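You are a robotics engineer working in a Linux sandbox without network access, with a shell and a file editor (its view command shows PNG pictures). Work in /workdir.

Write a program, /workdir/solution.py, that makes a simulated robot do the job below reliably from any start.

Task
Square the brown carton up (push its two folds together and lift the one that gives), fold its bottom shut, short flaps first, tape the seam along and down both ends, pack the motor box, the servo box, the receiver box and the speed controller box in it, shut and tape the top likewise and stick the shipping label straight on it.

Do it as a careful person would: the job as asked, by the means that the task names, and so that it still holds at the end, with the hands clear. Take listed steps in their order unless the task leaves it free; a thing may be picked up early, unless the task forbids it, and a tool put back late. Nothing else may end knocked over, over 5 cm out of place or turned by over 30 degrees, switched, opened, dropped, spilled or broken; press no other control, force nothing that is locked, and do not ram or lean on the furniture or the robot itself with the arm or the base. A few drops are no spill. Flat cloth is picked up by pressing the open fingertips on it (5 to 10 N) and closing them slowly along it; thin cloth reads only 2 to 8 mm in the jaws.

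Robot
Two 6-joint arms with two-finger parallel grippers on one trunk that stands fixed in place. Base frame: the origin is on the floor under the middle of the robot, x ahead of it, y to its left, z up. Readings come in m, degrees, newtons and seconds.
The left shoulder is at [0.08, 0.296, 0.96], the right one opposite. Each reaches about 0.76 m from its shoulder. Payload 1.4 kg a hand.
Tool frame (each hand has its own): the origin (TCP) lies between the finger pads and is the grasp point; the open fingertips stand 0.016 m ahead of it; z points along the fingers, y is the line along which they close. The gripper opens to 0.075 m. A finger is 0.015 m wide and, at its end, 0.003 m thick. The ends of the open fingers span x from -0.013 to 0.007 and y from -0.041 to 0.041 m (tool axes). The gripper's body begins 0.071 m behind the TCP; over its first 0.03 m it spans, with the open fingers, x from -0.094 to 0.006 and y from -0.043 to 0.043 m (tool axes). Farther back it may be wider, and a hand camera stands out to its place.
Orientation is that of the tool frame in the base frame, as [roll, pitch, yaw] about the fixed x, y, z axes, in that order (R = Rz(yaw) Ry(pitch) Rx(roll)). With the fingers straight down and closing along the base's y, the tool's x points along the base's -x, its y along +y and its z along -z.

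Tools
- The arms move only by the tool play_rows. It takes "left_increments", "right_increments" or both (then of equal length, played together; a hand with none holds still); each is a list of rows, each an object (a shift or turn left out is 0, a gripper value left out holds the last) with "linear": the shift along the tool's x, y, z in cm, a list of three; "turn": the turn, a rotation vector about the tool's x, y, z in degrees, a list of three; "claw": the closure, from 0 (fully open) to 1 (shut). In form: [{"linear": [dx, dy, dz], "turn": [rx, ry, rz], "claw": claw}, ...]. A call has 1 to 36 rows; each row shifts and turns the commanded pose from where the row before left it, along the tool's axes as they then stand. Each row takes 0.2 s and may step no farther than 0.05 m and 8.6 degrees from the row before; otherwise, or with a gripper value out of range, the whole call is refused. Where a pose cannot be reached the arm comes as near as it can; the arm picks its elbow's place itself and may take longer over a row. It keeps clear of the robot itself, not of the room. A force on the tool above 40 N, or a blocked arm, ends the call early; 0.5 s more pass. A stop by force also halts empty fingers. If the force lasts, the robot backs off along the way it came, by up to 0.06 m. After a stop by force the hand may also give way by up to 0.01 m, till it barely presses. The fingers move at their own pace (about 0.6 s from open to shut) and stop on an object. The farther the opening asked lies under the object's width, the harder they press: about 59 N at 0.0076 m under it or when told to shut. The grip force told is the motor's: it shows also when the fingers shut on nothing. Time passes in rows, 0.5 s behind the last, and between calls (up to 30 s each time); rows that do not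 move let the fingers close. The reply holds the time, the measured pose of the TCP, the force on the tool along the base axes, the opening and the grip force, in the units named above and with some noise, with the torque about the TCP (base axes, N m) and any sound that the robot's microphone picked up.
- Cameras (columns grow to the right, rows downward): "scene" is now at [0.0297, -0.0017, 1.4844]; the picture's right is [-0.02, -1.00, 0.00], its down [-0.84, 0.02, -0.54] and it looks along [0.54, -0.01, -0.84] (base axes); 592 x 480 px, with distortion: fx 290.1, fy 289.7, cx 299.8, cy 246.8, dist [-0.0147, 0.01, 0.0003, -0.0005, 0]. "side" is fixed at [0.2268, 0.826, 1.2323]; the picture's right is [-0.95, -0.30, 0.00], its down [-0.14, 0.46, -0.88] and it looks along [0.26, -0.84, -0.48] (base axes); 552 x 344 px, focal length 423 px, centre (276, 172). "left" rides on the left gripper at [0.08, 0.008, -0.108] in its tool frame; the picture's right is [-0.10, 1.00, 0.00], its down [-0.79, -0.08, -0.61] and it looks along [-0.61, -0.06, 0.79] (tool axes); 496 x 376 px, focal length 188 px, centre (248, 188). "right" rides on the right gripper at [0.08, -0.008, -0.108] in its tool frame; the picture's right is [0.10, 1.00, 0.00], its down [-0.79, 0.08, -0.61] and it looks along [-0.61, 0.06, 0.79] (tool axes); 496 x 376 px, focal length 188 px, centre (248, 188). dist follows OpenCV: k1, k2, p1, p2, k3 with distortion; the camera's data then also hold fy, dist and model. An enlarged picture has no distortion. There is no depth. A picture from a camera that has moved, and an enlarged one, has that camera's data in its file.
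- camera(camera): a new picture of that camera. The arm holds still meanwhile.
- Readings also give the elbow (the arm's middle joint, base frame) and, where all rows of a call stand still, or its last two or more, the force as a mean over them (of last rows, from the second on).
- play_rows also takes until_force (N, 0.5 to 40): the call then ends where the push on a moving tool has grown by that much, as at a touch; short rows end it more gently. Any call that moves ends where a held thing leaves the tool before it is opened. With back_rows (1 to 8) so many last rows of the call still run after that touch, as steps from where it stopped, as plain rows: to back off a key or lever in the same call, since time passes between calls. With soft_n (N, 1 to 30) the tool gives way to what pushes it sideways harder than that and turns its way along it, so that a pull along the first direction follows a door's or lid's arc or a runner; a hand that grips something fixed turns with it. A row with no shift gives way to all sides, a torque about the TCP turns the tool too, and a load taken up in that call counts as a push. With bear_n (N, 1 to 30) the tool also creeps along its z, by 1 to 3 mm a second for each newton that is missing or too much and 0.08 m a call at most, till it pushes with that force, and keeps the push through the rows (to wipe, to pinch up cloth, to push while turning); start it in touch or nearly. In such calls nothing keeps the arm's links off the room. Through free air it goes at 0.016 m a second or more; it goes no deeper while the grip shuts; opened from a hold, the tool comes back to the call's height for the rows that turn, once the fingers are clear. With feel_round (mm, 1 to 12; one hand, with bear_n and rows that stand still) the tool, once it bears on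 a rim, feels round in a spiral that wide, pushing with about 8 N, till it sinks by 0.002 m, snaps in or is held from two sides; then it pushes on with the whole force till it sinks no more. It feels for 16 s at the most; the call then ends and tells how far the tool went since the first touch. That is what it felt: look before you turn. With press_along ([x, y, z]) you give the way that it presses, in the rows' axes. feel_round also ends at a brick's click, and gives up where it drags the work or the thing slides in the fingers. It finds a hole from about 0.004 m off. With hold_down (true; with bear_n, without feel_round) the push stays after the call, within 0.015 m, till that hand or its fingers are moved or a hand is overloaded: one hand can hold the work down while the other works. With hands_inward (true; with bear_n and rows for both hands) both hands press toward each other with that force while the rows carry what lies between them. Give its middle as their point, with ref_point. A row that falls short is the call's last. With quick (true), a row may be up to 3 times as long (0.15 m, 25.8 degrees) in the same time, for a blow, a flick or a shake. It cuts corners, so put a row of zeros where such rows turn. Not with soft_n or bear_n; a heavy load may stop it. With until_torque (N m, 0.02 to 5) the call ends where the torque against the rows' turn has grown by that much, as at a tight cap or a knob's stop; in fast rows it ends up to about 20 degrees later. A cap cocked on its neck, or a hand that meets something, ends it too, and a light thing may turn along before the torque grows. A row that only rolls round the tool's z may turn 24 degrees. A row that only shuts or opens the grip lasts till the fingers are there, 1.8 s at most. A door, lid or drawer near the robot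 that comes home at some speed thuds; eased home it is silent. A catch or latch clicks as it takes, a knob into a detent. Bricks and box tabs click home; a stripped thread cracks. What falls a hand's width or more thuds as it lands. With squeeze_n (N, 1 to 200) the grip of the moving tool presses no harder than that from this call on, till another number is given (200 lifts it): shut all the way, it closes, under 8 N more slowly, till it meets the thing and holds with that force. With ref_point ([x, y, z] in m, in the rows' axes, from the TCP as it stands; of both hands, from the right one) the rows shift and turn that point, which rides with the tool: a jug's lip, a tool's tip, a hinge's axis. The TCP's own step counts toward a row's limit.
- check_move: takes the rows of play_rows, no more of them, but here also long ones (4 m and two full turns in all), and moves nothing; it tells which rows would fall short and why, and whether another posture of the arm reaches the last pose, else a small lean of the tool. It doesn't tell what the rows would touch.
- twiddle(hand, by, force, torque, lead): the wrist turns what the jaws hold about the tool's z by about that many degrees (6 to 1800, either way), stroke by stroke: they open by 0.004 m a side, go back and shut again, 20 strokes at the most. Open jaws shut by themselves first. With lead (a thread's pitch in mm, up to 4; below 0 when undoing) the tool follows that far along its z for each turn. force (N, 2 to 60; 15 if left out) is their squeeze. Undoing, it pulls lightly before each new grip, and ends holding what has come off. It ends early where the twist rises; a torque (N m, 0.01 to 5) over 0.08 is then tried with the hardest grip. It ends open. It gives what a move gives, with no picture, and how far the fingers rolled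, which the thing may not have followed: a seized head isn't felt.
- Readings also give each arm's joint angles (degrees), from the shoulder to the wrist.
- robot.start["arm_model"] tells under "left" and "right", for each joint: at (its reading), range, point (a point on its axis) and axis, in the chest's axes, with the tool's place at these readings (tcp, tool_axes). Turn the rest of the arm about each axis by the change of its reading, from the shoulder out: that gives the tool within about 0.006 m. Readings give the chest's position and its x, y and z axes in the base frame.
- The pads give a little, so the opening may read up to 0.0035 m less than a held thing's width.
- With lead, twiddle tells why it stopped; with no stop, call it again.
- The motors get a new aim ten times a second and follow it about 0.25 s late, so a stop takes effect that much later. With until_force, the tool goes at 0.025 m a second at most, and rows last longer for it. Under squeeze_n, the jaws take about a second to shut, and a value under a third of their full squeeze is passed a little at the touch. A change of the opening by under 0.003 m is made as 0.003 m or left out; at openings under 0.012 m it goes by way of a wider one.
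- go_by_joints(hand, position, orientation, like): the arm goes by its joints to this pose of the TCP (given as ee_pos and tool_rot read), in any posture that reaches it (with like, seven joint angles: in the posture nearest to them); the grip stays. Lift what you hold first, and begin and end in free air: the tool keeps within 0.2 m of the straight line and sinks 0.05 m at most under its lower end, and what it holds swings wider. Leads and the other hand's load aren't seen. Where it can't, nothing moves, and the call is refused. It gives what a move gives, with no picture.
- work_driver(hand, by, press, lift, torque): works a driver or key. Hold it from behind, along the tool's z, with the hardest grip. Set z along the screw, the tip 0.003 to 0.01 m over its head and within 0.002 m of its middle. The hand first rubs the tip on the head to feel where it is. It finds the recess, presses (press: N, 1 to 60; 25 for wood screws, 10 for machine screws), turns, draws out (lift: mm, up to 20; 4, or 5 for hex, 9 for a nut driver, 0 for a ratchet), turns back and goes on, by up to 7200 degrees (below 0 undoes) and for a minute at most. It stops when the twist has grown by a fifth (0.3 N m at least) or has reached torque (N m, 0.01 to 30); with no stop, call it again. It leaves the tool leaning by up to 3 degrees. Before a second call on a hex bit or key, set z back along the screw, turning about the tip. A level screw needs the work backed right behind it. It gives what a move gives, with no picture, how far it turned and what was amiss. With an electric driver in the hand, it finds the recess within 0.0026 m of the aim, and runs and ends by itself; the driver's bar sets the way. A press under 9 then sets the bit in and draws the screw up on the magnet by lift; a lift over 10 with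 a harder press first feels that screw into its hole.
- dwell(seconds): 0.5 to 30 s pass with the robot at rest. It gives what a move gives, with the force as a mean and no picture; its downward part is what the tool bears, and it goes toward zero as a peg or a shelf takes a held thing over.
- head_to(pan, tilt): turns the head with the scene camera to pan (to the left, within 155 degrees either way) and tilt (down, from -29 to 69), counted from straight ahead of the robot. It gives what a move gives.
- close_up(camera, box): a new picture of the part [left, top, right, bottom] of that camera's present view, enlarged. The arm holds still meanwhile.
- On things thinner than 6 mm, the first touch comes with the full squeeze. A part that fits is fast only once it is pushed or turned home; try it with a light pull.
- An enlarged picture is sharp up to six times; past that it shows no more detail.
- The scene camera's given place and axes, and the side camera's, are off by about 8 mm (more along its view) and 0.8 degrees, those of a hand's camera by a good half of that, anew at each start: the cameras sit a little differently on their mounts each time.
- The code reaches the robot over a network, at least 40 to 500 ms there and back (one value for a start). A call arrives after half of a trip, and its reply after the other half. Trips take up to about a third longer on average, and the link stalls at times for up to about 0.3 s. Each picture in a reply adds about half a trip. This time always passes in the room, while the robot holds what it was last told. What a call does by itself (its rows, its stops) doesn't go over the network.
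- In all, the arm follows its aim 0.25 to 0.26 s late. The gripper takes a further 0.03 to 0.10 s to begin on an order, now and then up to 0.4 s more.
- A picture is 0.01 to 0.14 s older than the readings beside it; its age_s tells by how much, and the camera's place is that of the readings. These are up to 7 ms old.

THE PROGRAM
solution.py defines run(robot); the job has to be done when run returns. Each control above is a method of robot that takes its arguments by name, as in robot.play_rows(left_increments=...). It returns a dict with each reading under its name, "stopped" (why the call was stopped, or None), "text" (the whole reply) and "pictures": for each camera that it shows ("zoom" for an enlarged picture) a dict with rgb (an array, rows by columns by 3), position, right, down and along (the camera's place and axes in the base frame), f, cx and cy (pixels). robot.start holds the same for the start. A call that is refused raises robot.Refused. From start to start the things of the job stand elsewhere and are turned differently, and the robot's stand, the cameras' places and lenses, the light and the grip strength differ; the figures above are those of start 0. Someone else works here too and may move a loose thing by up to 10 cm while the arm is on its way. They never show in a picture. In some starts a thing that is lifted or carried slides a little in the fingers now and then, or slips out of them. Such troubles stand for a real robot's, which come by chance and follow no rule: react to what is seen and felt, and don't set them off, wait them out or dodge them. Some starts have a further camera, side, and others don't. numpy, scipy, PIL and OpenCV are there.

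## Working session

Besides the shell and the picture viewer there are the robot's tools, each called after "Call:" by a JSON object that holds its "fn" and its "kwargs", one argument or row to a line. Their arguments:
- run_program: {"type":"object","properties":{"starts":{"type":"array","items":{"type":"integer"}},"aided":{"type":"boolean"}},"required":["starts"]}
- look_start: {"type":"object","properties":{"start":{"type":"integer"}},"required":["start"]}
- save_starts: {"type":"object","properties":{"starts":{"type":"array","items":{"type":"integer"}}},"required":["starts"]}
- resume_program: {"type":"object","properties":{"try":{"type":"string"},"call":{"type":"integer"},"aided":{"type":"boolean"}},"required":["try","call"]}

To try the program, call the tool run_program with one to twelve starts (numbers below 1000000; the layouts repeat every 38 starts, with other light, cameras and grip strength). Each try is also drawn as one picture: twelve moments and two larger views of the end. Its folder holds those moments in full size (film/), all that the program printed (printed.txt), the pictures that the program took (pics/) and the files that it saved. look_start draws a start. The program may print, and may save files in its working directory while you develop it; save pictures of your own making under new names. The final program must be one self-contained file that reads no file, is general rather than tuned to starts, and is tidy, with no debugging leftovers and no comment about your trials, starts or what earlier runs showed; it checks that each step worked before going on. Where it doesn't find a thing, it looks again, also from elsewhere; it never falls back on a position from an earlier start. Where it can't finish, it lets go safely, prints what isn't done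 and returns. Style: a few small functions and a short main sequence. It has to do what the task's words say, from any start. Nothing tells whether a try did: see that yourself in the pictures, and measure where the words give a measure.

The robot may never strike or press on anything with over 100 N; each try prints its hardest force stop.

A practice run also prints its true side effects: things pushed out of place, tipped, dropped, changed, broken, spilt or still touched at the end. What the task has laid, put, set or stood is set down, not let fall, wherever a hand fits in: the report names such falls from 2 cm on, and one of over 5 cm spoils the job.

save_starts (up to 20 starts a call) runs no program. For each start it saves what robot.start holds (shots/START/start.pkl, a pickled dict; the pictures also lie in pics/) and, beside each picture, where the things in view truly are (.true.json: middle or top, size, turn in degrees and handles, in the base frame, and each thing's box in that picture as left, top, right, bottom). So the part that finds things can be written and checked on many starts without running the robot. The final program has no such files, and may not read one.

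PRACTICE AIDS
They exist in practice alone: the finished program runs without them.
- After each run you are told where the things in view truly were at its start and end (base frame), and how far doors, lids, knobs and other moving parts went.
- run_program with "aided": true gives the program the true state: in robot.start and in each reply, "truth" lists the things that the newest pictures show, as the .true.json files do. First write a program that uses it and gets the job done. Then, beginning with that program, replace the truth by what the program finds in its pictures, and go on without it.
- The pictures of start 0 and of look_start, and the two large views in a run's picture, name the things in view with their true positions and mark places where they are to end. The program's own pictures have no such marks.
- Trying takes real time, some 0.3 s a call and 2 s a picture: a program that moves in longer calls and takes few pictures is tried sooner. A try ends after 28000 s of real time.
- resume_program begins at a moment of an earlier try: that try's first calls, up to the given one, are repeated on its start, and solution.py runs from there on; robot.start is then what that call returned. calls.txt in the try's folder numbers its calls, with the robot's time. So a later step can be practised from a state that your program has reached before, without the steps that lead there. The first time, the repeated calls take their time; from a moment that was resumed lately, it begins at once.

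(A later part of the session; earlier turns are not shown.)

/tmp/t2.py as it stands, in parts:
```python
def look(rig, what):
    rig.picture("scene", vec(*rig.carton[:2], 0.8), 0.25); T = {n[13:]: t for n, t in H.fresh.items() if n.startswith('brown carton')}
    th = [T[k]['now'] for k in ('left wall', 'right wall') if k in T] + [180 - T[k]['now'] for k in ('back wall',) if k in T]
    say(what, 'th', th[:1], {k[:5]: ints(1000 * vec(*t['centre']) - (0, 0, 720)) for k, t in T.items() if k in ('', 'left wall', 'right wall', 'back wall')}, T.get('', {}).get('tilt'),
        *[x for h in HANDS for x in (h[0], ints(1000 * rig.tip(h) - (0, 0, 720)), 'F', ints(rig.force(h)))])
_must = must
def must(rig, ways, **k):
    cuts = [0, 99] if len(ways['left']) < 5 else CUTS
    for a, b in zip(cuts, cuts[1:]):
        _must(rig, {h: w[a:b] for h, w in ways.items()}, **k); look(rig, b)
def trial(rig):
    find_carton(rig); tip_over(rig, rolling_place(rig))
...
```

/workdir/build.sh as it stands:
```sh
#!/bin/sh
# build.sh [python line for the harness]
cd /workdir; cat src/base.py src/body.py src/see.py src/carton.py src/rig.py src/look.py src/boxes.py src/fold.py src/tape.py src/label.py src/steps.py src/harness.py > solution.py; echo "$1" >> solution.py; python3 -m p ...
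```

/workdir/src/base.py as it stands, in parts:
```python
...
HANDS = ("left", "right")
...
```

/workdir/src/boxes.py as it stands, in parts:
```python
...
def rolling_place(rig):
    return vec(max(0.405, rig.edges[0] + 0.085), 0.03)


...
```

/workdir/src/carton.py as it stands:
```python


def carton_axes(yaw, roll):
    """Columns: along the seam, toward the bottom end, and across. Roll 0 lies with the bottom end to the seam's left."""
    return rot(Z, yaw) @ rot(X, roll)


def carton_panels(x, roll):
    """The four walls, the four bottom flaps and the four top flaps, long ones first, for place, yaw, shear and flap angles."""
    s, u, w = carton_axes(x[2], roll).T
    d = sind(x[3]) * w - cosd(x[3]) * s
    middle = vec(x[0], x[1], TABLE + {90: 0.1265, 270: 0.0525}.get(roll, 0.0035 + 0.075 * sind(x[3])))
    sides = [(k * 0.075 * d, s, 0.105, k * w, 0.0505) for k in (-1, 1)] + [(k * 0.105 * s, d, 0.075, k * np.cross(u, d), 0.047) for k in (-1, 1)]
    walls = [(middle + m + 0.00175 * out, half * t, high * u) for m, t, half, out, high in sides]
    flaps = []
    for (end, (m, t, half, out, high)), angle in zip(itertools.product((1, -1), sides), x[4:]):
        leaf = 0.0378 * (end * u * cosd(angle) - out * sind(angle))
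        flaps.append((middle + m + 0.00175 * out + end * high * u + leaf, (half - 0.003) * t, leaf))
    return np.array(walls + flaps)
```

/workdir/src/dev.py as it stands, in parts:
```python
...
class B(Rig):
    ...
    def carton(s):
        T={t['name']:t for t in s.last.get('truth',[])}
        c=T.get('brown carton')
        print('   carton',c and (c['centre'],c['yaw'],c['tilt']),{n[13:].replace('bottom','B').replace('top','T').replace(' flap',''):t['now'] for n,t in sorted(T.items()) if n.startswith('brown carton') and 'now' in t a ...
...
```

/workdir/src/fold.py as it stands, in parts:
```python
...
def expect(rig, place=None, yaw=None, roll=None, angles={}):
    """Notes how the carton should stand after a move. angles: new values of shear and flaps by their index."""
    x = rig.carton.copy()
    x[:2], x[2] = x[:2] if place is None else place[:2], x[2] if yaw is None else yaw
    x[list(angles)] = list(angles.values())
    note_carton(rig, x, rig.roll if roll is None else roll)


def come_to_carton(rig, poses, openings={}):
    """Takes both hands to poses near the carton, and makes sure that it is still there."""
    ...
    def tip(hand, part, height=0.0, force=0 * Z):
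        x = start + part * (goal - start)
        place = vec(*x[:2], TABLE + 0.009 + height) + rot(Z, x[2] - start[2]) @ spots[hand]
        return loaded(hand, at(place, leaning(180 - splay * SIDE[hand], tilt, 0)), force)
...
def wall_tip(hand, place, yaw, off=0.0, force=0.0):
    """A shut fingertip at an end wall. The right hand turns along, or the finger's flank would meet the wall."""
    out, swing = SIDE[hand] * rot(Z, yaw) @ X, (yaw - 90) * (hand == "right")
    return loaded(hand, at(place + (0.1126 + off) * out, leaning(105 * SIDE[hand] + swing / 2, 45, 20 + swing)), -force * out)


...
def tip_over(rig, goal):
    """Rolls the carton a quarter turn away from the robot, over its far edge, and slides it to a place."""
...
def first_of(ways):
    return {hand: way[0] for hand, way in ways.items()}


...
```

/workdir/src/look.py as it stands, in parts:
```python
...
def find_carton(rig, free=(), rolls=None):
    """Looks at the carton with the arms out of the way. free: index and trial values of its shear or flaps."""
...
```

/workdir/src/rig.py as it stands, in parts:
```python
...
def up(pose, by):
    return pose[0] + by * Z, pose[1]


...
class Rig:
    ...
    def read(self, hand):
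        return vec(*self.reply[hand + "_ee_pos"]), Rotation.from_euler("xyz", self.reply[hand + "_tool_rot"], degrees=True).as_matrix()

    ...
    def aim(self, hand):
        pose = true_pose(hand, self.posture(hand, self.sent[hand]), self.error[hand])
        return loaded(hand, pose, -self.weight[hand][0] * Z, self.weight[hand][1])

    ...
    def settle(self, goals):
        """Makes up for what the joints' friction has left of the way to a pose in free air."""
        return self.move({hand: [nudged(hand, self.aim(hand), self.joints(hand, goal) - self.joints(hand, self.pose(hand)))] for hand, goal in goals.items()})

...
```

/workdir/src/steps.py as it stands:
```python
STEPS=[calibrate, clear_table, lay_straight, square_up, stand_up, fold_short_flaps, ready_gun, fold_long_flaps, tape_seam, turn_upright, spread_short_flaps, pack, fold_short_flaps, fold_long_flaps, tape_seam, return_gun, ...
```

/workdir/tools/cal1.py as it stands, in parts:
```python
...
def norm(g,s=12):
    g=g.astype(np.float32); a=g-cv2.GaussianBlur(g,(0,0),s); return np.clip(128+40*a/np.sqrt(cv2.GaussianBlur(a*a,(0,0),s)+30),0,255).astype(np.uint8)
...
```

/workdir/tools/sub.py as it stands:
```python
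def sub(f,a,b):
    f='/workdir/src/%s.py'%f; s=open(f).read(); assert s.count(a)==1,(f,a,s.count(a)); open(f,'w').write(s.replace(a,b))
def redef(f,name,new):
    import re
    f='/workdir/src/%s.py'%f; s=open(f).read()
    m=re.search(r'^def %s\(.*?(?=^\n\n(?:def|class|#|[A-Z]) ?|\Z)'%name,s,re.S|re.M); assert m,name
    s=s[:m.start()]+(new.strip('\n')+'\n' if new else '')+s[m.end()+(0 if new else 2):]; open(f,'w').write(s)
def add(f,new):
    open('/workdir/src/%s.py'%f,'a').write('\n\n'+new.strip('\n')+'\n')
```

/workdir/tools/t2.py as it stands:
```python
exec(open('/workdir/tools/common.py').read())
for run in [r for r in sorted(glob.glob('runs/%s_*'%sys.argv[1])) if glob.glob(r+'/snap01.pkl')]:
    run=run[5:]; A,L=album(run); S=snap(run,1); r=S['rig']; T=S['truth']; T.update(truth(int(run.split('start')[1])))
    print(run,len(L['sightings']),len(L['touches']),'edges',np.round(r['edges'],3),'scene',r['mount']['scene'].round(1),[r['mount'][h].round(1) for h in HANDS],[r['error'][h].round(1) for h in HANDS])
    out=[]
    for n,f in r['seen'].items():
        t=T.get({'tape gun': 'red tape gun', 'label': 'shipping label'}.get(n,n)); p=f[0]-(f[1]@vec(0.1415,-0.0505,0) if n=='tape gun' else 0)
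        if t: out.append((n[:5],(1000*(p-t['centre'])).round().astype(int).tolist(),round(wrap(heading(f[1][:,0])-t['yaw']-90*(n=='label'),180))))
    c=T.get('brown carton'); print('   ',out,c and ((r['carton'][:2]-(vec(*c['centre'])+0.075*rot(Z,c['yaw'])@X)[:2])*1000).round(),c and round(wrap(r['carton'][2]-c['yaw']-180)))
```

Call:
{"fn": "resume_program", "kwargs": {
  "try": "runs/090_start9",
  "call": 256,
  "aided": true
}}

```text
start 9: the program ran to its end; ended at 535 s after 18 calls; force stops 0; side effects: none; picture: runs/096_start9/film.png
truly, at the start (base frame, m): motor box middle [0.361, -0.326, 0.739], turned -53.0 degrees; brown carton inside top [0.358, 0.104, 0.798], turned -69.0 degrees; servo box middle [0.357, -0.216, 0.735], turned 59.0 degrees; receiver box middle [0.514, -0.197, 0.732], turned 80.0 degrees; speed controller box middle [0.62, 0.133, 0.734], turned -2.0 degrees; shipping label middle [0.581, 0.342, 0.795], turned -70.0 degrees; brown carton left bottom flap middle [0.31, 0.118, 0.728], turned to 0.0 degrees (shut 90.0, open 0.0); brown carton front bottom flap middle [0.317, 0.088, 0.722], turned to 0.0 degrees (shut 90.0, open 0.0); brown carton left wall middle [0.389, 0.148, 0.728], turned to 2.0 degrees (shut 90.0, open 0.0); brown carton back bottom flap middle [0.37, -0.052, 0.731], turned to 0.0 degrees (shut 90.0, open 0.0); brown carton right bottom flap middle [0.385, -0.079, 0.724], turned to -0.0 degrees (shut 90.0, open 0.0); brown carton left top flap middle [0.469, 0.178, 0.728], turned to 0.0 degrees (shut 90.0, open 0.0); brown carton front top flap middle [0.483, 0.151, 0.722], turned to 0.0 degrees (shut 90.0, open 0.0); brown carton back wall middle [0.453, -0.02, 0.731], turned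 to 178.0 degrees (shut 90.0, open 0.0); brown carton right wall middle [0.464, -0.049, 0.724], turned to 2.0 degrees (shut 90.0, open 0.0); brown carton back top flap middle [0.536, 0.011, 0.731], turned to 0.0 degrees (shut 90.0, open 0.0)
truly, at the end (base frame, m): brown carton middle [0.389, 0.042, 0.722], turned -87.0 degrees; motor box middle [0.359, -0.342, 0.739], turned -8.0 degrees; servo box middle [0.396, -0.413, 0.735], turned 11.0 degrees; receiver box middle [0.291, -0.401, 0.732], turned -53.0 degrees; speed controller box middle [0.472, -0.345, 0.734], turned -12.0 degrees; shipping label middle [0.581, 0.342, 0.795], turned -70.0 degrees; brown carton back bottom flap middle [0.3, 0.045, 0.875], turned to 0.0 degrees (shut 90.0, open 0.0); brown carton back wall middle [0.389, 0.049, 0.875], turned to 87.5 degrees (shut 90.0, open 0.0); brown carton left bottom flap middle [0.299, 0.148, 0.799], turned to -0.0 degrees (shut 90.0, open 0.0); brown carton right bottom flap middle [0.309, -0.065, 0.799], turned to 0.0 degrees (shut 90.0, open 0.0); brown carton left wall middle [0.383, 0.152, 0.799], turned to 92.5 degrees (shut 90.0, open 0.0); brown carton right wall middle [0.394, -0.061, 0.799], turned to 92.5 degrees (shut 90.0, open 0.0); brown carton back top flap middle [0.477, 0.053, 0.875], turned to 0.0 degrees (shut 90.0, open 0.0); brown carton left top flap middle [0.468, 0.157, 0.799], turned to -0.0 degrees (shut 90.0, open 0.0); brown carton right top flap middle [0.479, -0.057, 0.799], turned to -0.0 degrees (shut 90.0, open 0.0); brown carton front bottom flap middle [0.3, 0.038, 0.722], turned to 0.1 degrees (shut 90.0, open 0.0)
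truly, parts that move: brown carton left bottom flap turns from 90 (shut) to 0 (open) degrees: 0 at the start, 0 to 0 on the way, -0 at the end; brown carton front bottom flap turns from 90 (shut) to 0 (open) degrees: 0 at the start, 0 to 0.1 on the way, 0.1 at the end; brown carton left wall turns from 90 (shut) to 0 (open) degrees: 2 at the start, 2 to 126.9 on the way, 92.5 at the end; brown carton back bottom flap turns from 90 (shut) to 0 (open) degrees: 0 at the start, 0 to 0 on the way, 0 at the end; brown carton right bottom flap turns from 90 (shut) to 0 (open) degrees: -0 at the start, -0 to -0 on the way, 0 at the end; brown carton left top flap turns from 90 (shut) to 0 (open) degrees: 0 at the start, 0 to 0 on the way, -0 at the end; brown carton front top flap turns from 90 (shut) to 0 (open) degrees: 0 at the start, 0 to 0.6 on the way, 0.6 at the end; brown carton back wall turns from 90 (shut) to 0 (open) degrees: 178 at the start, 53.1 to 178 on the way, 87.5 at the end
   #257 carton r0 402 91 91 92 |  s0.13 err -1 1 0 0 ?
   #262 pinch th [99.7] {'': '403 78 4', 'left ': '397 197 79', 'right': '410 -16 80', 'back ': '404 104 155'} 1 l 359 200 99 F 0 10 -1 r 371 -14 104 F -4 -13 0
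   #264 0.25 th [125.8] {'': '404 41 17', 'left ': '395 181 98', 'right': '410 -29 72', 'back ': '401 111 153'} 8 l 356 191 113 F 3 6 -3 r 368 -7 122 F 6 -2 -1
   #266 0.5 th [126.6] {'': '396 38 26', 'left ': '391 178 110', 'right': '405 -32 78', 'back ': '400 108 162'} 10 l 353 186 125 F 2 4 -2 r 365 -10 133 F 4 -3 -2
   #268 0.75 th [126.9] {'': '391 38 31', 'left ': '389 174 121', 'right': '399 -35 80', 'back ': '398 101 170'} 12 l 352 180 135 F 2 5 -3 r 362 -11 143 F 5 -1 -3
   #270 1 th [121.6] {'': '390 43 30', 'left ': '387 167 131', 'right': '392 -39 76', 'back ': '389 84 177'} 15 l 349 175 146 F 3 1 -3 r 359 -13 155 F 2 1 -2
   #274 4 th [92.5] {'back ': '389 49 155', 'left ': '383 152 79', 'right': '394 -61 79'} None l 325 125 208 F 5 2 0 r 331 -57 212 F 3 2 0
== 5 trial done: call 274, clock 534, cpu 2
```

```bash
cd /workdir && python3 - <<'E'
exec(open('/workdir/tools/sub.py').read())
redef('fold','carry','''
def carry(rig, way, goal, roll):
    """Takes the carton by its end walls between two fingertips, on which it can turn, and leads them through places and yaws."""
    def tips(steps, off=0.0, force=0.0, height=0.0):
        return {hand: [up(wall_tip(hand, *step, off, force), height + BIAS * (hand == "right")) for step in steps] for hand in HANDS}
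    # till its bottom is taped, the carton shears under a firm pinch
    pinch = 15 if rig.carton[4:6].min() > 85 else 8
    come_to_carton(rig, first_of(tips(way, 0.03, 0, 0.02)))
    must(rig, tips(way[:1], 0.012), step=0.01)
    rig.settle(first_of(tips(way, 0.012)))
    trim = {hand: rig.aim(hand)[0][2] - wall_tip(hand, *way[0])[0][2] - BIAS * (hand == "right") for hand in HANDS}
    must(rig, {hand: [up(pose, trim[hand]) for pose in tips(way[:1], -0.002)[hand]] + tips(way[:1], 0, pinch)[hand] for hand in HANDS}, step=0.005)
    must(rig, tips(way[1:2], 0, pinch), step=0.008)
    held = np.linalg.norm(rig.tip("left") - rig.tip("right")) > 0.203
    if held:
        expect(rig, goal, way[-1][1], roll)
    rest = way[2:] if held else way[:1]
    must(rig, {hand: tips(rest, 0, pinch)[hand] + tips(rest[-1:])[hand] + tips(rest[-1:], 0.025, 0, 0.01)[hand] for hand in HANDS}, step=0.012)
''')
E
python3 - <<'E'
s=open('/tmp/t2.py').read()
s=s[:s.index('_must = must')]+'''_must = must
def must(rig, ways, **k): _must(rig, ways, **k); look(rig, '')
def trial(rig):
    find_carton(rig); tip_over(rig, rolling_place(rig))
STEPS[4] = trial; LAST = 5
'''
open('/tmp/t2.py','w').write(s)
E
./build.sh "$(cat /tmp/t2.py)
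RESUME=(90,9,4); BIAS=0.004"
```

```text
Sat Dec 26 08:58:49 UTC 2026
```

Call:
{"fn": "resume_program", "kwargs": {
  "try": "runs/090_start9",
  "call": 256,
  "aided": true
}}

```text
start 9: the program ran to its end; ended at 537 s after 13 calls; force stops 0; side effects: none; picture: runs/097_start9/film.png
truly, at the start (base frame, m): motor box middle [0.361, -0.326, 0.739], turned -53.0 degrees; brown carton inside top [0.358, 0.104, 0.798], turned -69.0 degrees; servo box middle [0.357, -0.216, 0.735], turned 59.0 degrees; receiver box middle [0.514, -0.197, 0.732], turned 80.0 degrees; speed controller box middle [0.62, 0.133, 0.734], turned -2.0 degrees; shipping label middle [0.581, 0.342, 0.795], turned -70.0 degrees; brown carton left bottom flap middle [0.31, 0.118, 0.728], turned to 0.0 degrees (shut 90.0, open 0.0); brown carton front bottom flap middle [0.317, 0.088, 0.722], turned to 0.0 degrees (shut 90.0, open 0.0); brown carton left wall middle [0.389, 0.148, 0.728], turned to 2.0 degrees (shut 90.0, open 0.0); brown carton back bottom flap middle [0.37, -0.052, 0.731], turned to 0.0 degrees (shut 90.0, open 0.0); brown carton right bottom flap middle [0.385, -0.079, 0.724], turned to -0.0 degrees (shut 90.0, open 0.0); brown carton left top flap middle [0.469, 0.178, 0.728], turned to 0.0 degrees (shut 90.0, open 0.0); brown carton front top flap middle [0.483, 0.151, 0.722], turned to 0.0 degrees (shut 90.0, open 0.0); brown carton back wall middle [0.453, -0.02, 0.731], turned to 178.0 degrees (shut 90.0, open 0.0); brown carton right wall middle [0.464, -0.049, 0.724], turned to 2.0 degrees (shut 90.0, open 0.0); brown carton back top flap middle [0.536, 0.011, 0.731], turned to 0.0 degrees (shut 90.0, open 0.0)
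truly, at the end (base frame, m): brown carton middle [0.334, 0.029, 0.846], turned -94.0 degrees; motor box middle [0.359, -0.342, 0.739], turned -8.0 degrees; brown carton inside top [0.411, 0.023, 0.891], turned -94.0 degrees; servo box middle [0.396, -0.413, 0.735], turned 11.0 degrees; receiver box middle [0.291, -0.401, 0.732], turned -53.0 degrees; speed controller box middle [0.472, -0.345, 0.734], turned -12.0 degrees; shipping label middle [0.581, 0.342, 0.795], turned -70.0 degrees; brown carton right bottom flap middle [0.403, -0.075, 0.931], turned to 0.0 degrees (shut 90.0, open 0.0); brown carton left bottom flap middle [0.419, 0.138, 0.931], turned to -0.0 degrees (shut 90.0, open 0.0); brown carton left wall middle [0.419, 0.138, 0.846], turned to 96.1 degrees (shut 90.0, open 0.0); brown carton right wall middle [0.403, -0.075, 0.846], turned to 96.1 degrees (shut 90.0, open 0.0); brown carton left top flap middle [0.419, 0.138, 0.762], turned to -0.0 degrees (shut 90.0, open 0.0); brown carton right top flap middle [0.403, -0.075, 0.762], turned to -0.0 degrees (shut 90.0, open 0.0); brown carton back bottom flap middle [0.488, 0.034, 0.935], turned to 0.0 degrees (shut 90.0, open 0.0); brown carton front bottom flap middle [0.334, 0.029, 0.935], turned to 0.1 degrees (shut 90.0, open 0.0); brown carton back wall middle [0.488, 0.034, 0.846], turned to 83.9 degrees (shut 90.0, open 0.0)
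truly, parts that move: brown carton left bottom flap turns from 90 (shut) to 0 (open) degrees: 0 at the start, 0 to 0 on the way, -0 at the end; brown carton front bottom flap turns from 90 (shut) to 0 (open) degrees: 0 at the start, 0 to 0.1 on the way, 0.1 at the end; brown carton left wall turns from 90 (shut) to 0 (open) degrees: 2 at the start, 2 to 96.1 on the way, 96.1 at the end; brown carton back bottom flap turns from 90 (shut) to 0 (open) degrees: 0 at the start, 0 to 0 on the way, 0 at the end; brown carton right bottom flap turns from 90 (shut) to 0 (open) degrees: -0 at the start, -0 to -0 on the way, 0 at the end; brown carton left top flap turns from 90 (shut) to 0 (open) degrees: 0 at the start, 0 to 0 on the way, -0 at the end; brown carton front top flap turns from 90 (shut) to 0 (open) degrees: 0 at the start, 0 to 0 on the way, 0 at the end; brown carton back wall turns from 90 (shut) to 0 (open) degrees: 178 at the start, 83.9 to 178 on the way, 83.9 at the end
   #257 carton r0 402 91 91 92 |  s0.13 err -1 1 0 0 ?
   #262  th [92.5] {'': '403 88 2', 'left ': '401 198 79', 'right': '405 -15 79', 'back ': '403 95 155'} 0 l 364 217 95 F 0 0 1 r 366 -34 103 F -3 -1 1
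   #265  th [92.3] {'': '402 88 4', 'left ': '400 199 80', 'right': '406 -14 82', 'back ': '404 96 158'} 1 l 362 202 98 F 0 4 -1 r 368 -16 104 F 3 -3 -1
   #267  th [92.3] {'': '368 69 37', 'right': '390 -31 116', 'left ': '385 182 107', 'back ': '406 82 185'} 15 l 353 187 136 F 2 6 -3 r 359 -32 145 F 1 -2 -3
   #269  th [96.1] {'': '334 29 126', 'left ': '419 138 126', 'right': '403 -75 126', 'back ': '488 34 126'} 90 l 420 170 173 F 3 1 -1 r 420 -107 180 F 7 2 0
== 5 trial done: call 269, clock 536, cpu 2
```

```bash
cd /workdir && python3 - <<'E'
exec(open('/workdir/tools/sub.py').read())
redef('fold','carry','''
def carry(rig, way, goal, roll):
    """Takes the carton by its end walls between two fingertips, on which it can turn, and leads them through places and yaws."""
    def tips(*steps):
        return {hand: [up(wall_tip(hand, *where, off, force), max(off - 0.015, 0)) for where, off, force in steps] for hand in HANDS}
    # till its bottom is taped, the carton shears under a firm pinch
    pinch = 15 if rig.carton[4:6].min() > 85 else 8
    come_to_carton(rig, first_of(tips((way[0], 0.032, 0))))
    must(rig, tips((way[0], 0.012, 0), (way[0], -0.002, 0), (way[0], 0, pinch), (way[1], 0, pinch)), step=0.006)
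    if np.linalg.norm(rig.tip("left") - rig.tip("right")) > 0.203:
        expect(rig, goal, way[-1][1], roll)
    else:
        way = way[:1] * 3
    must(rig, tips(*[(where, 0, pinch) for where in way[2:]], (way[-1], 0, 0), (way[-1], 0.025, 0)), step=0.012)
''')
E
cat runs/090_start*/printed.txt | grep -o "carton r.*\|stays.*" | awk '{for(i=1;i<=NF;i++) if($i ~ /^s0/) print $i, $0}' | sort | head -50 | cut -c1-120
```

```text
s0.03 carton r270 455 58 36 92 |  s0.03 err 59 43 0 0 ?
s0.03 carton r270 466 64 34 90 |  s0.03 err 66 45 0 0 ?
s0.03 stays? r270 440 73 35 92 |  s0.03 err -2 -1 0 1 1 flaps 90 90 90 ? 90 90 ? 90
s0.03 stays? r270 446 76 34 92 |  s0.03 err -1 -1 0 1 2 flaps ? 90 90 ? 90 90 90 90
s0.05 carton r0 430 4 87 80 |  s0.05 err 35 -206 0 16 ? flaps ? -1 ? -1 ? ? ? ?
s0.06 carton r0 371 247 104 2 |  s0.06 err -9 30 0 0 ? flaps 0 ? ? 0 ? ? ? ?
s0.06 carton r0 372 244 104 2 |  s0.06 err -9 27 0 0 ? flaps 0 ? ? 0 ? ? ? ?
s0.06 carton r0 372 245 104 2 |  s0.06 err -9 28 0 0 ? flaps 0 ? ? 0 ? ? ? ?
s0.06 carton r0 429 -20 87 100 |  s0.06 err 32 -256 0 16 ? flaps ? -1 ? -1 ? ? ? ?
s0.06 carton r90 426 77 37 92 |  s0.06 err -1 -1 1 0 1 flaps 90 90 90 90 ? 3 ? ?
s0.07 carton r0 406 65 89 2 |  s0.07 err 0 39 0 0 ?
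s0.07 carton r270 400 19 34 90 |  s0.07 err 0 0 0 0 ?
s0.07 carton r90 425 76 36 92 |  s0.07 err -1 -1 1 0 1 flaps 90 90 90 90 ? 2 ? ?
s0.08 carton r270 381 1 92 92 |  s0.08 err -1 1 0 1 ?
s0.08 carton r270 381 1 92 92 | 0 0 s0.08 err 0 1 0 1 ?
s0.08 carton r270 394 14 37 92 |  s0.08 err -1 -1 0 1 ?
s0.08 carton r270 405 6 95 90 | -15 -18 s0.08 err -1 3 0 -1 ?
s0.08 carton r270 433 71 34 92 |  s0.08 err -3 -1 0 1 2 flaps 90 ? ? 90 90 90 90 90
s0.08 carton r270 445 77 33 90 |  s0.08 err -1 1 0 0 ?
s0.08 carton r90 426 74 37 92 |  s0.08 err -3 -2 1 1 1 flaps 90 89 90 90 ? ? ? 0
s0.08 carton r90 426 74 38 92 |  s0.08 err -2 -3 1 1 1 flaps 90 89 90 90 ? ? ? 0
s0.09 carton r270 371 -1 95 92 |  s0.09 err -1 -1 0 1 ?
s0.09 carton r270 371 -1 95 92 |  s0.09 err -1 -1 0 1 ?
s0.09 carton r270 375 -2 95 92 |  s0.09 err -1 0 0 2 ?
s0.09 carton r270 376 -2 95 92 |  s0.09 err -1 0 0 2 ?
s0.09 carton r270 380 1 91 92 |  s0.09 err -1 -1 0 1 ?
s0.09 carton r270 380 1 91 92 | 0 0 s0.09 err -1 -1 0 1 ?
s0.09 carton r270 402 0 94 90 |  s0.09 err -1 4 0 0 ?
s0.09 carton r270 405 10 94 90 | -15 -15 s0.09 err -1 3 0 -1 ?
s0.09 carton r270 405 8 95 90 | -15 -15 s0.09 err -1 4 0 -1 ?
s0.09 carton r270 431 69 35 92 |  s0.09 err -1 0 0 1 1 flaps 90 ? ? 90 90 90 90 90
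s0.09 carton r270 440 73 34 90 |  s0.09 err 0 1 0 0 ?
s0.09 carton r270 440 74 35 92 |  s0.09 err -1 0 0 1 ?
s0.09 carton r270 441 73 35 92 |  s0.09 err -1 0 0 1 ?
s0.09 carton r270 445 77 33 90 |  s0.09 err -1 1 0 0 ?
s0.09 carton r270 445 77 34 92 |  s0.09 err -2 0 0 1 ?
s0.09 carton r90 419 73 17 90 |  s0.09 err 4 4 1 0 ?
s0.09 carton r90 427 76 38 92 |  s0.09 err 0 -1 1 0 ?
s0.09 carton r90 431 25 94 86 |  s0.09 err 4 2 1 0 ?
s0.09 carton r90 431 25 94 86 |  s0.09 err 5 2 1 0 ?
s0.09 carton r90 431 25 94 86 | 0 0 s0.09 err 4 3 1 0 ?
s0.09 carton r90 439 51 36 90 |  s0.09 err 4 4 1 0 -1 flaps 90 90 90 90 ? 3 ? ?
s0.09 carton r90 440 48 36 90 |  s0.09 err 4 4 1 0 -1 flaps 90 89 90 90 ? ? ? 0
s0.10 carton r270 402 0 93 90 | 0 0 s0.10 err -1 4 0 -1 ?
s0.10 carton r270 402 0 94 90 |  s0.10 err -1 4 0 0 ?
s0.10 carton r270 405 4 96 92 | -57 -63 s0.10 err 0 3 0 1 ?
s0.10 carton r90 419 73 17 90 |  s0.10 err 4 4 1 0 ?
s0.10 carton r90 427 77 38 92 | 0 -3 s0.10 err 0 0 1 0 ?
s0.10 carton r90 433 83 37 90 |  s0.10 err 1 0 1 0 ?
s0.11 carton r0 359 4 72 94 |  s0.11 err 0 -3 0 -1 ?
```

```bash
cd /workdir && sed -n '/== 9 /,$p' runs/090_start32/printed.txt | cut -c1-190; echo; cut -c1-170 runs/090_start5/printed.txt
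```

```text
== 9 tape_seam done: call 267, clock 685, cpu 12
   #268 carton r90 419 73 17 90 |  s0.09 err 4 4 1 0 ?
   #277 carton r180 461 28 96 90 |  s0.15 err 2 4 0 0 ?
   #278 carton r180 461 28 96 90 |  s0.15 err 2 4 0 0 ?
   #286 carton r270 402 0 94 90 |  s0.09 err -1 4 0 0 ?
   #287 carton r270 402 0 94 90 |  s0.10 err -1 4 0 0 ?
== 10 turn_upright done: call 287, clock 767, cpu 15
   #288 carton r270 402 0 93 90 | 0 0 s0.10 err -1 4 0 -1 ?
   #297 carton r270 406 3 94 90 | -60 -60 s0.12 err 3 4 0 0 ?
== 11 spread_short_flaps done: call 297, clock 818, cpu 9
   #306 carton r270 406 3 94 90 | -60 -63 s0.12 err 3 4 0 0 ?
   #307 note servo box [ 0.6563 -0.2833  0.735 ] [-9.  7.  0.] -2
   #321 note servo box [ 0.394 -0.384  0.735] [-271.  -94.    0.] -68
   #323 note servo box [ 0.4026 -0.3773  0.735 ] [-2.  6.  0.] 1
   #345 carton r270 404 6 94 90 | -60 -57 s0.11 err -2 5 0 -1 ?
   #359 pack stopped in row 4 (right hand): the force on the tool changed by as much as was asked; the commanded pose now lies on the row's lin
   #361 pack stopped in row 4 (right hand): the force on the tool changed by as much as was asked; the commanded pose now lies on the row's lin
   #363 pack stopped in row 4 (right hand): the force on the tool changed by as much as was asked; the commanded pose now lies on the row's lin
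   #373 carton r270 408 5 94 90 | -57 -63 s0.11 err 4 5 0 -1 ?
   #374 note motor box [ 0.4064 -0.3064  0.739 ] [-2.  6.  0.] 0
   #375 note motor box [ 0.4064 -0.3064  0.739 ] [-2.  6.  0.] 0
== 12 pack done: call 392, clock 1001, cpu 16
   #394 carton r270 405 4 96 92 | -57 -63 s0.10 err 0 3 0 1 ?
   #399 fold_short_flaps stopped in row 6 (left hand): the force on the tool passed its limit at 62 N (the readings are from after the stop); the commanded
once more, since a hand was stopped
   #404 carton r270 405 6 95 90 | -15 -18 s0.08 err -1 3 0 -1 ?
   #409 fold_short_flaps stopped in row 4 (left hand): the force on the tool passed its limit at 44 N (the readings are from after the stop); the commanded
once more, since a hand was stopped
   #415 carton r270 405 8 95 90 | -15 -15 s0.09 err -1 4 0 -1 ?
   #420 fold_short_flaps stopped in row 4 (left hand): the force on the tool passed its limit at 56 N (the readings are from after the stop); the commanded
once more, since a hand was stopped
   #426 carton r270 405 10 94 90 | -15 -15 s0.09 err -1 3 0 -1 ?
FAILED in fold_short_flaps call 426 File "solution.py", line 1799, in run | File "solution.py", line 1301, in fold_short_flaps | File "solution.py", line 912, in persist | raise Trouble(what

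== 1 calibrate done: call 126, clock 214, cpu 31
   #131 note servo box [0.4564 0.5732 0.735 ] [203. 731.   0.] 26
   #138 note servo box [0.4553 0.5726 0.735 ] [202. 731.   0.] 26
   #153 note motor box [ 0.344 -0.359  0.739] [-167. -146.    0.] -10
   #162 note servo box [0.4742 0.5672 0.735 ] [221. 725.   0.] -17
   #169 note servo box [0.4617 0.57   0.735 ] [209. 728.   0.] -6
once more, since the receiver box has been moved
FAILED in clear_table call 192 File "solution.py", line 1076, in <lambda> | File "solution.py", line 1066, in astray | File "solution.py", line 744, in find | raise Troub
```

```bash
cd /workdir && ls && wc -l src/* && cat build.sh && cat src/base.py
```

```text
__pycache__
build.sh
exp
old
pics
runs
shots
solution.py
src
start0
tools
v
   149 src/base.py
    85 src/body.py
   187 src/boxes.py
    19 src/carton.py
    76 src/dev.py
   119 src/dev_old.py
   286 src/fold.py
    95 src/harness.py
    78 src/label.py
   195 src/look.py
   183 src/rig.py
   266 src/see.py
     3 src/steps.py
   296 src/tape.py
    75 src/vision0.py
  2112 total
#!/bin/sh
# build.sh [python line for the harness]
cd /workdir; cat src/base.py src/body.py src/see.py src/carton.py src/rig.py src/look.py src/boxes.py src/fold.py src/tape.py src/label.py src/steps.py src/harness.py > solution.py; echo "$1" >> solution.py; python3 -m py_compile solution.py; date
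import copy
import functools
import itertools

import numpy as np
import cv2
from scipy.optimize import least_squares, minimize
from scipy.spatial import cKDTree
from scipy.spatial.distance import cdist
from scipy.spatial.transform import Rotation, Slerp

TABLE = 0.72
HANDS = ("left", "right")
OTHER = {"left": "right", "right": "left"}
SIDE = {"left": 1.0, "right": -1.0}
X, Y, Z = np.eye(3)
DOWN = np.diag([-1.0, 1.0, -1.0])
CUBE = np.array([(i, j, k) for i in (-1, 1) for j in (-1, 1) for k in (-1, 1)], float)
# name: half sizes, and the hue, its spread and the least saturation of the colour
BOXES = {"motor box": ((0.028, 0.026, 0.019), (221, 22, 0.3)),
         "servo box": ((0.0375, 0.0225, 0.015), (358, 13, 0.45)),
         "receiver box": ((0.040, 0.024, 0.012), (280, 35, 0.25)),
         "speed controller box": ((0.045, 0.025, 0.014), (21, 10, 0.64))}
# where each box goes in the carton (across and along), and how far from its middle it is held
SLOTS = {"speed controller box": (-0.031, 0.052, -0.016), "servo box": (0.031, 0.06, -0.017),
         "receiver box": (-0.031, -0.049, 0.027), "motor box": (0.031, -0.021, 0.011)}
LABEL = np.array([0.057, 0.038, 0.0])
FEEDER_TOP = 0.795
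# the height of the upper long flaps' hinges, bottom up (roll 90) and upright (270)
HINGE = {90: 0.897, 270: 0.823}
E0, G0 = 0.02, 0.06
# the tape gun, in axes at its roller: x from the handle to the roller, y toward the roll
HUB_PLACE = np.array([-0.105, 0.061, 0.0])
GUN_BLOCKS = np.array([((-0.105, 0.061, 0), (0.062, 0.062, 0.03)), ((-0.225, 0.033, 0), (0.062, 0.0105, 0.016)), ((-0.02, 0.02, 0), (0.04, 0.045, 0.03))])
GUN_BALLS = np.array([(0, 0, z, 0.014) for z in (-0.015, 0, 0.015)] + [(-0.04, 0.02, 0, 0.029)] + [(x, 0.033, 0, 0.02) for x in (-0.18, -0.22, -0.25, -0.28)]
                     + [(-0.105 + 0.035 * np.cos(t), 0.061 + 0.035 * np.sin(t), 0, 0.029) for t in np.arange(0, 6.2, 0.785)])
OPEN = 0.075
TIP = np.array([0.0005, 0.0, 0.0155])
FINGER = np.array([(x, y, z) for xs, thick, z in (((-0.0048, 0.0058), 0.0021, 0.015), ((-0.0267, 0.006), 0.0066, -0.01))
                   for x in xs for y in (0.0004, 0.0004 + thick)])
STIFFNESS = np.array([350.0, 400, 350, 14, 14, 12])
FLEX = np.array([0, -0.055, -0.008, -0.5, 0, 0])
JOINT_LOW = np.array([-148.0, -88, 22, -88, 2, -118])
JOINT_HIGH = np.array([173.0, 118, 175, 88, 178, 118])
CAMERA_DOUBT = np.array([0.6, 0.6, 0.6, 6, 6, 6])
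ARM_DOUBT = np.array([0.7, 0.7, 0.7, 2.5, 2.5, 2.5, 8, 8, 8])
# a usual working posture, and how far the tool then lies from its reading, in millimetres
USUAL, USUAL_SHIFT = np.array([14.0, 43, 92, 45, 90, 14]), np.array([2.0, 0, -1])
# postures: out of the head camera's way, and those in which the fingertips stand out against the table
AWAY = np.array([-85.0, 0, 95, 80, 90, 0])
SHOWN = [(2, 44, 91, 38, 39, 53), (15, 57, 70, 75, 54, 14), (35, 34, 65, 72, 68, 1), (2, 47, 91, 54, 17, 7),
         (14, -13, 145, -6, 33, -61), (4, 6, 139, -16, 31, 41), (-1, 14, 149, -34, 23, 55), (14, 45, 71, 64, 83, 89),
         (79, 44, 83, 16, 168, -41), (75, 65, 62, 9, 157, -47), (59, 58, 109, -67, 143, -106), (71, 21, 139, -8, 163, -81)]


class Trouble(Exception):
    """A step could not be done."""


def sind(degrees):
    return np.sin(np.radians(degrees))


def cosd(degrees):
    return np.cos(np.radians(degrees))


def vec(*a):
    return np.array(a, float)


def unit(v):
    return np.asarray(v, float) / np.linalg.norm(v)


def rot(axis, degrees):
    return Rotation.from_rotvec(np.multiply.outer(np.radians(degrees), unit(axis))).as_matrix()


def turn_of(R):
    return Rotation.from_matrix(R).as_rotvec(degrees=True)


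def heading(v):
    return np.degrees(np.arctan2(v[1], v[0]))


def wrap(a, period=360.0):
    return (a + period / 2) % period - period / 2


def frame(z, x=None, y=None):
    """Tool orientation with the fingers along z and its x (or y) axis as near as possible to the one given."""
    z = unit(z)
    if x is None:
        x = np.cross(y, z)
    x = unit(x - (x @ z) * z)
    return np.column_stack([x, np.cross(z, x), z])


def leaning(toward, tilt, roll):
    """Tool orientation with the fingers down and the wrist tilted toward a compass direction."""
    return rot(rot(Z, toward) @ Y, tilt) @ rot(Z, roll) @ DOWN


def joints_for(hand, p, R):
    """The six joint angles for a tool pose; the arm is stretched out when it is too far."""
    s = SIDE[hand]
    w = p - 0.1663 * R[:, 2] - 0.044 * R[:, 0] - vec(0.06, 0.3 * s, 0.96)
    pan = np.degrees(np.arctan2(w[1], w[0]))
    local = rot(Z, -pan) @ R
    swing = np.degrees(np.arcsin(np.clip(local[1, 2], -1, 1)))
    pitch = np.arctan2(-local[2, 2], local[0, 2])
    rest = (rot(Y, np.degrees(pitch)) @ rot(Z, swing)).T @ local
    roll = np.degrees(np.arctan2(rest[2, 1], rest[1, 1]))
    r, h = np.hypot(w[0], w[1]) - 0.02 - 0.074 * np.cos(pitch), w[2] + 0.074 * np.sin(pitch)
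    upper, fore = 0.264, np.hypot(0.245, 0.06)
    bend = np.arccos(np.clip((r * r + h * h - upper ** 2 - fore ** 2) / (2 * upper * fore), -1, 1))
    shoulder = np.degrees(np.arctan2(r, h) - np.arctan2(fore * np.sin(bend), upper + fore * np.cos(bend)))
    elbow = np.degrees(bend + np.arctan2(0.06, 0.245))
    return vec(-s * pan, shoulder, elbow, np.degrees(pitch) - shoulder - elbow + 90, 90 + s * swing, -s * roll)


def margin(q):
    """Degrees left to the nearest limit of a joint."""
    return min((q - JOINT_LOW).min(), (JOINT_HIGH - q).min())


def leeway(postures):
    """The reach that the arm has left, a degree to a joint's limit counting as 4 mm."""
    return min(0.004 * margin(postures), 0.516 * (cosd(4) - cosd((postures[:, 2].min() - 13.8) / 2)))


def links(hand, q):
    """Origins and axes of the upper arm, the forearm, the wrist link and the tool, for one or many postures."""
    s, q = SIDE[hand], np.transpose(q)
    plane = rot(Z, -s * q[0])
    upper = plane @ rot(Y, q[1])
    fore = upper @ rot(Y, q[2] - 90)
    link = fore @ rot(Y, q[3])
    R = link @ rot(Z, s * (q[4] - 90)) @ rot(Y, 90) @ rot(Z, -s * q[5])
    elbow = vec(0.06, 0.3 * s, 0.96) + plane @ (0.02 * X) + upper @ (0.264 * Z)
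    knuckle = elbow + fore @ vec(0.245, 0, 0.06)
    wrist = knuckle + link @ (0.074 * X)
    return (elbow, upper), (knuckle, fore), (wrist, link), (wrist + R @ vec(0.044, 0, 0.1663), R)


def pose_at(hand, q):
    return links(hand, q)[-1]
```

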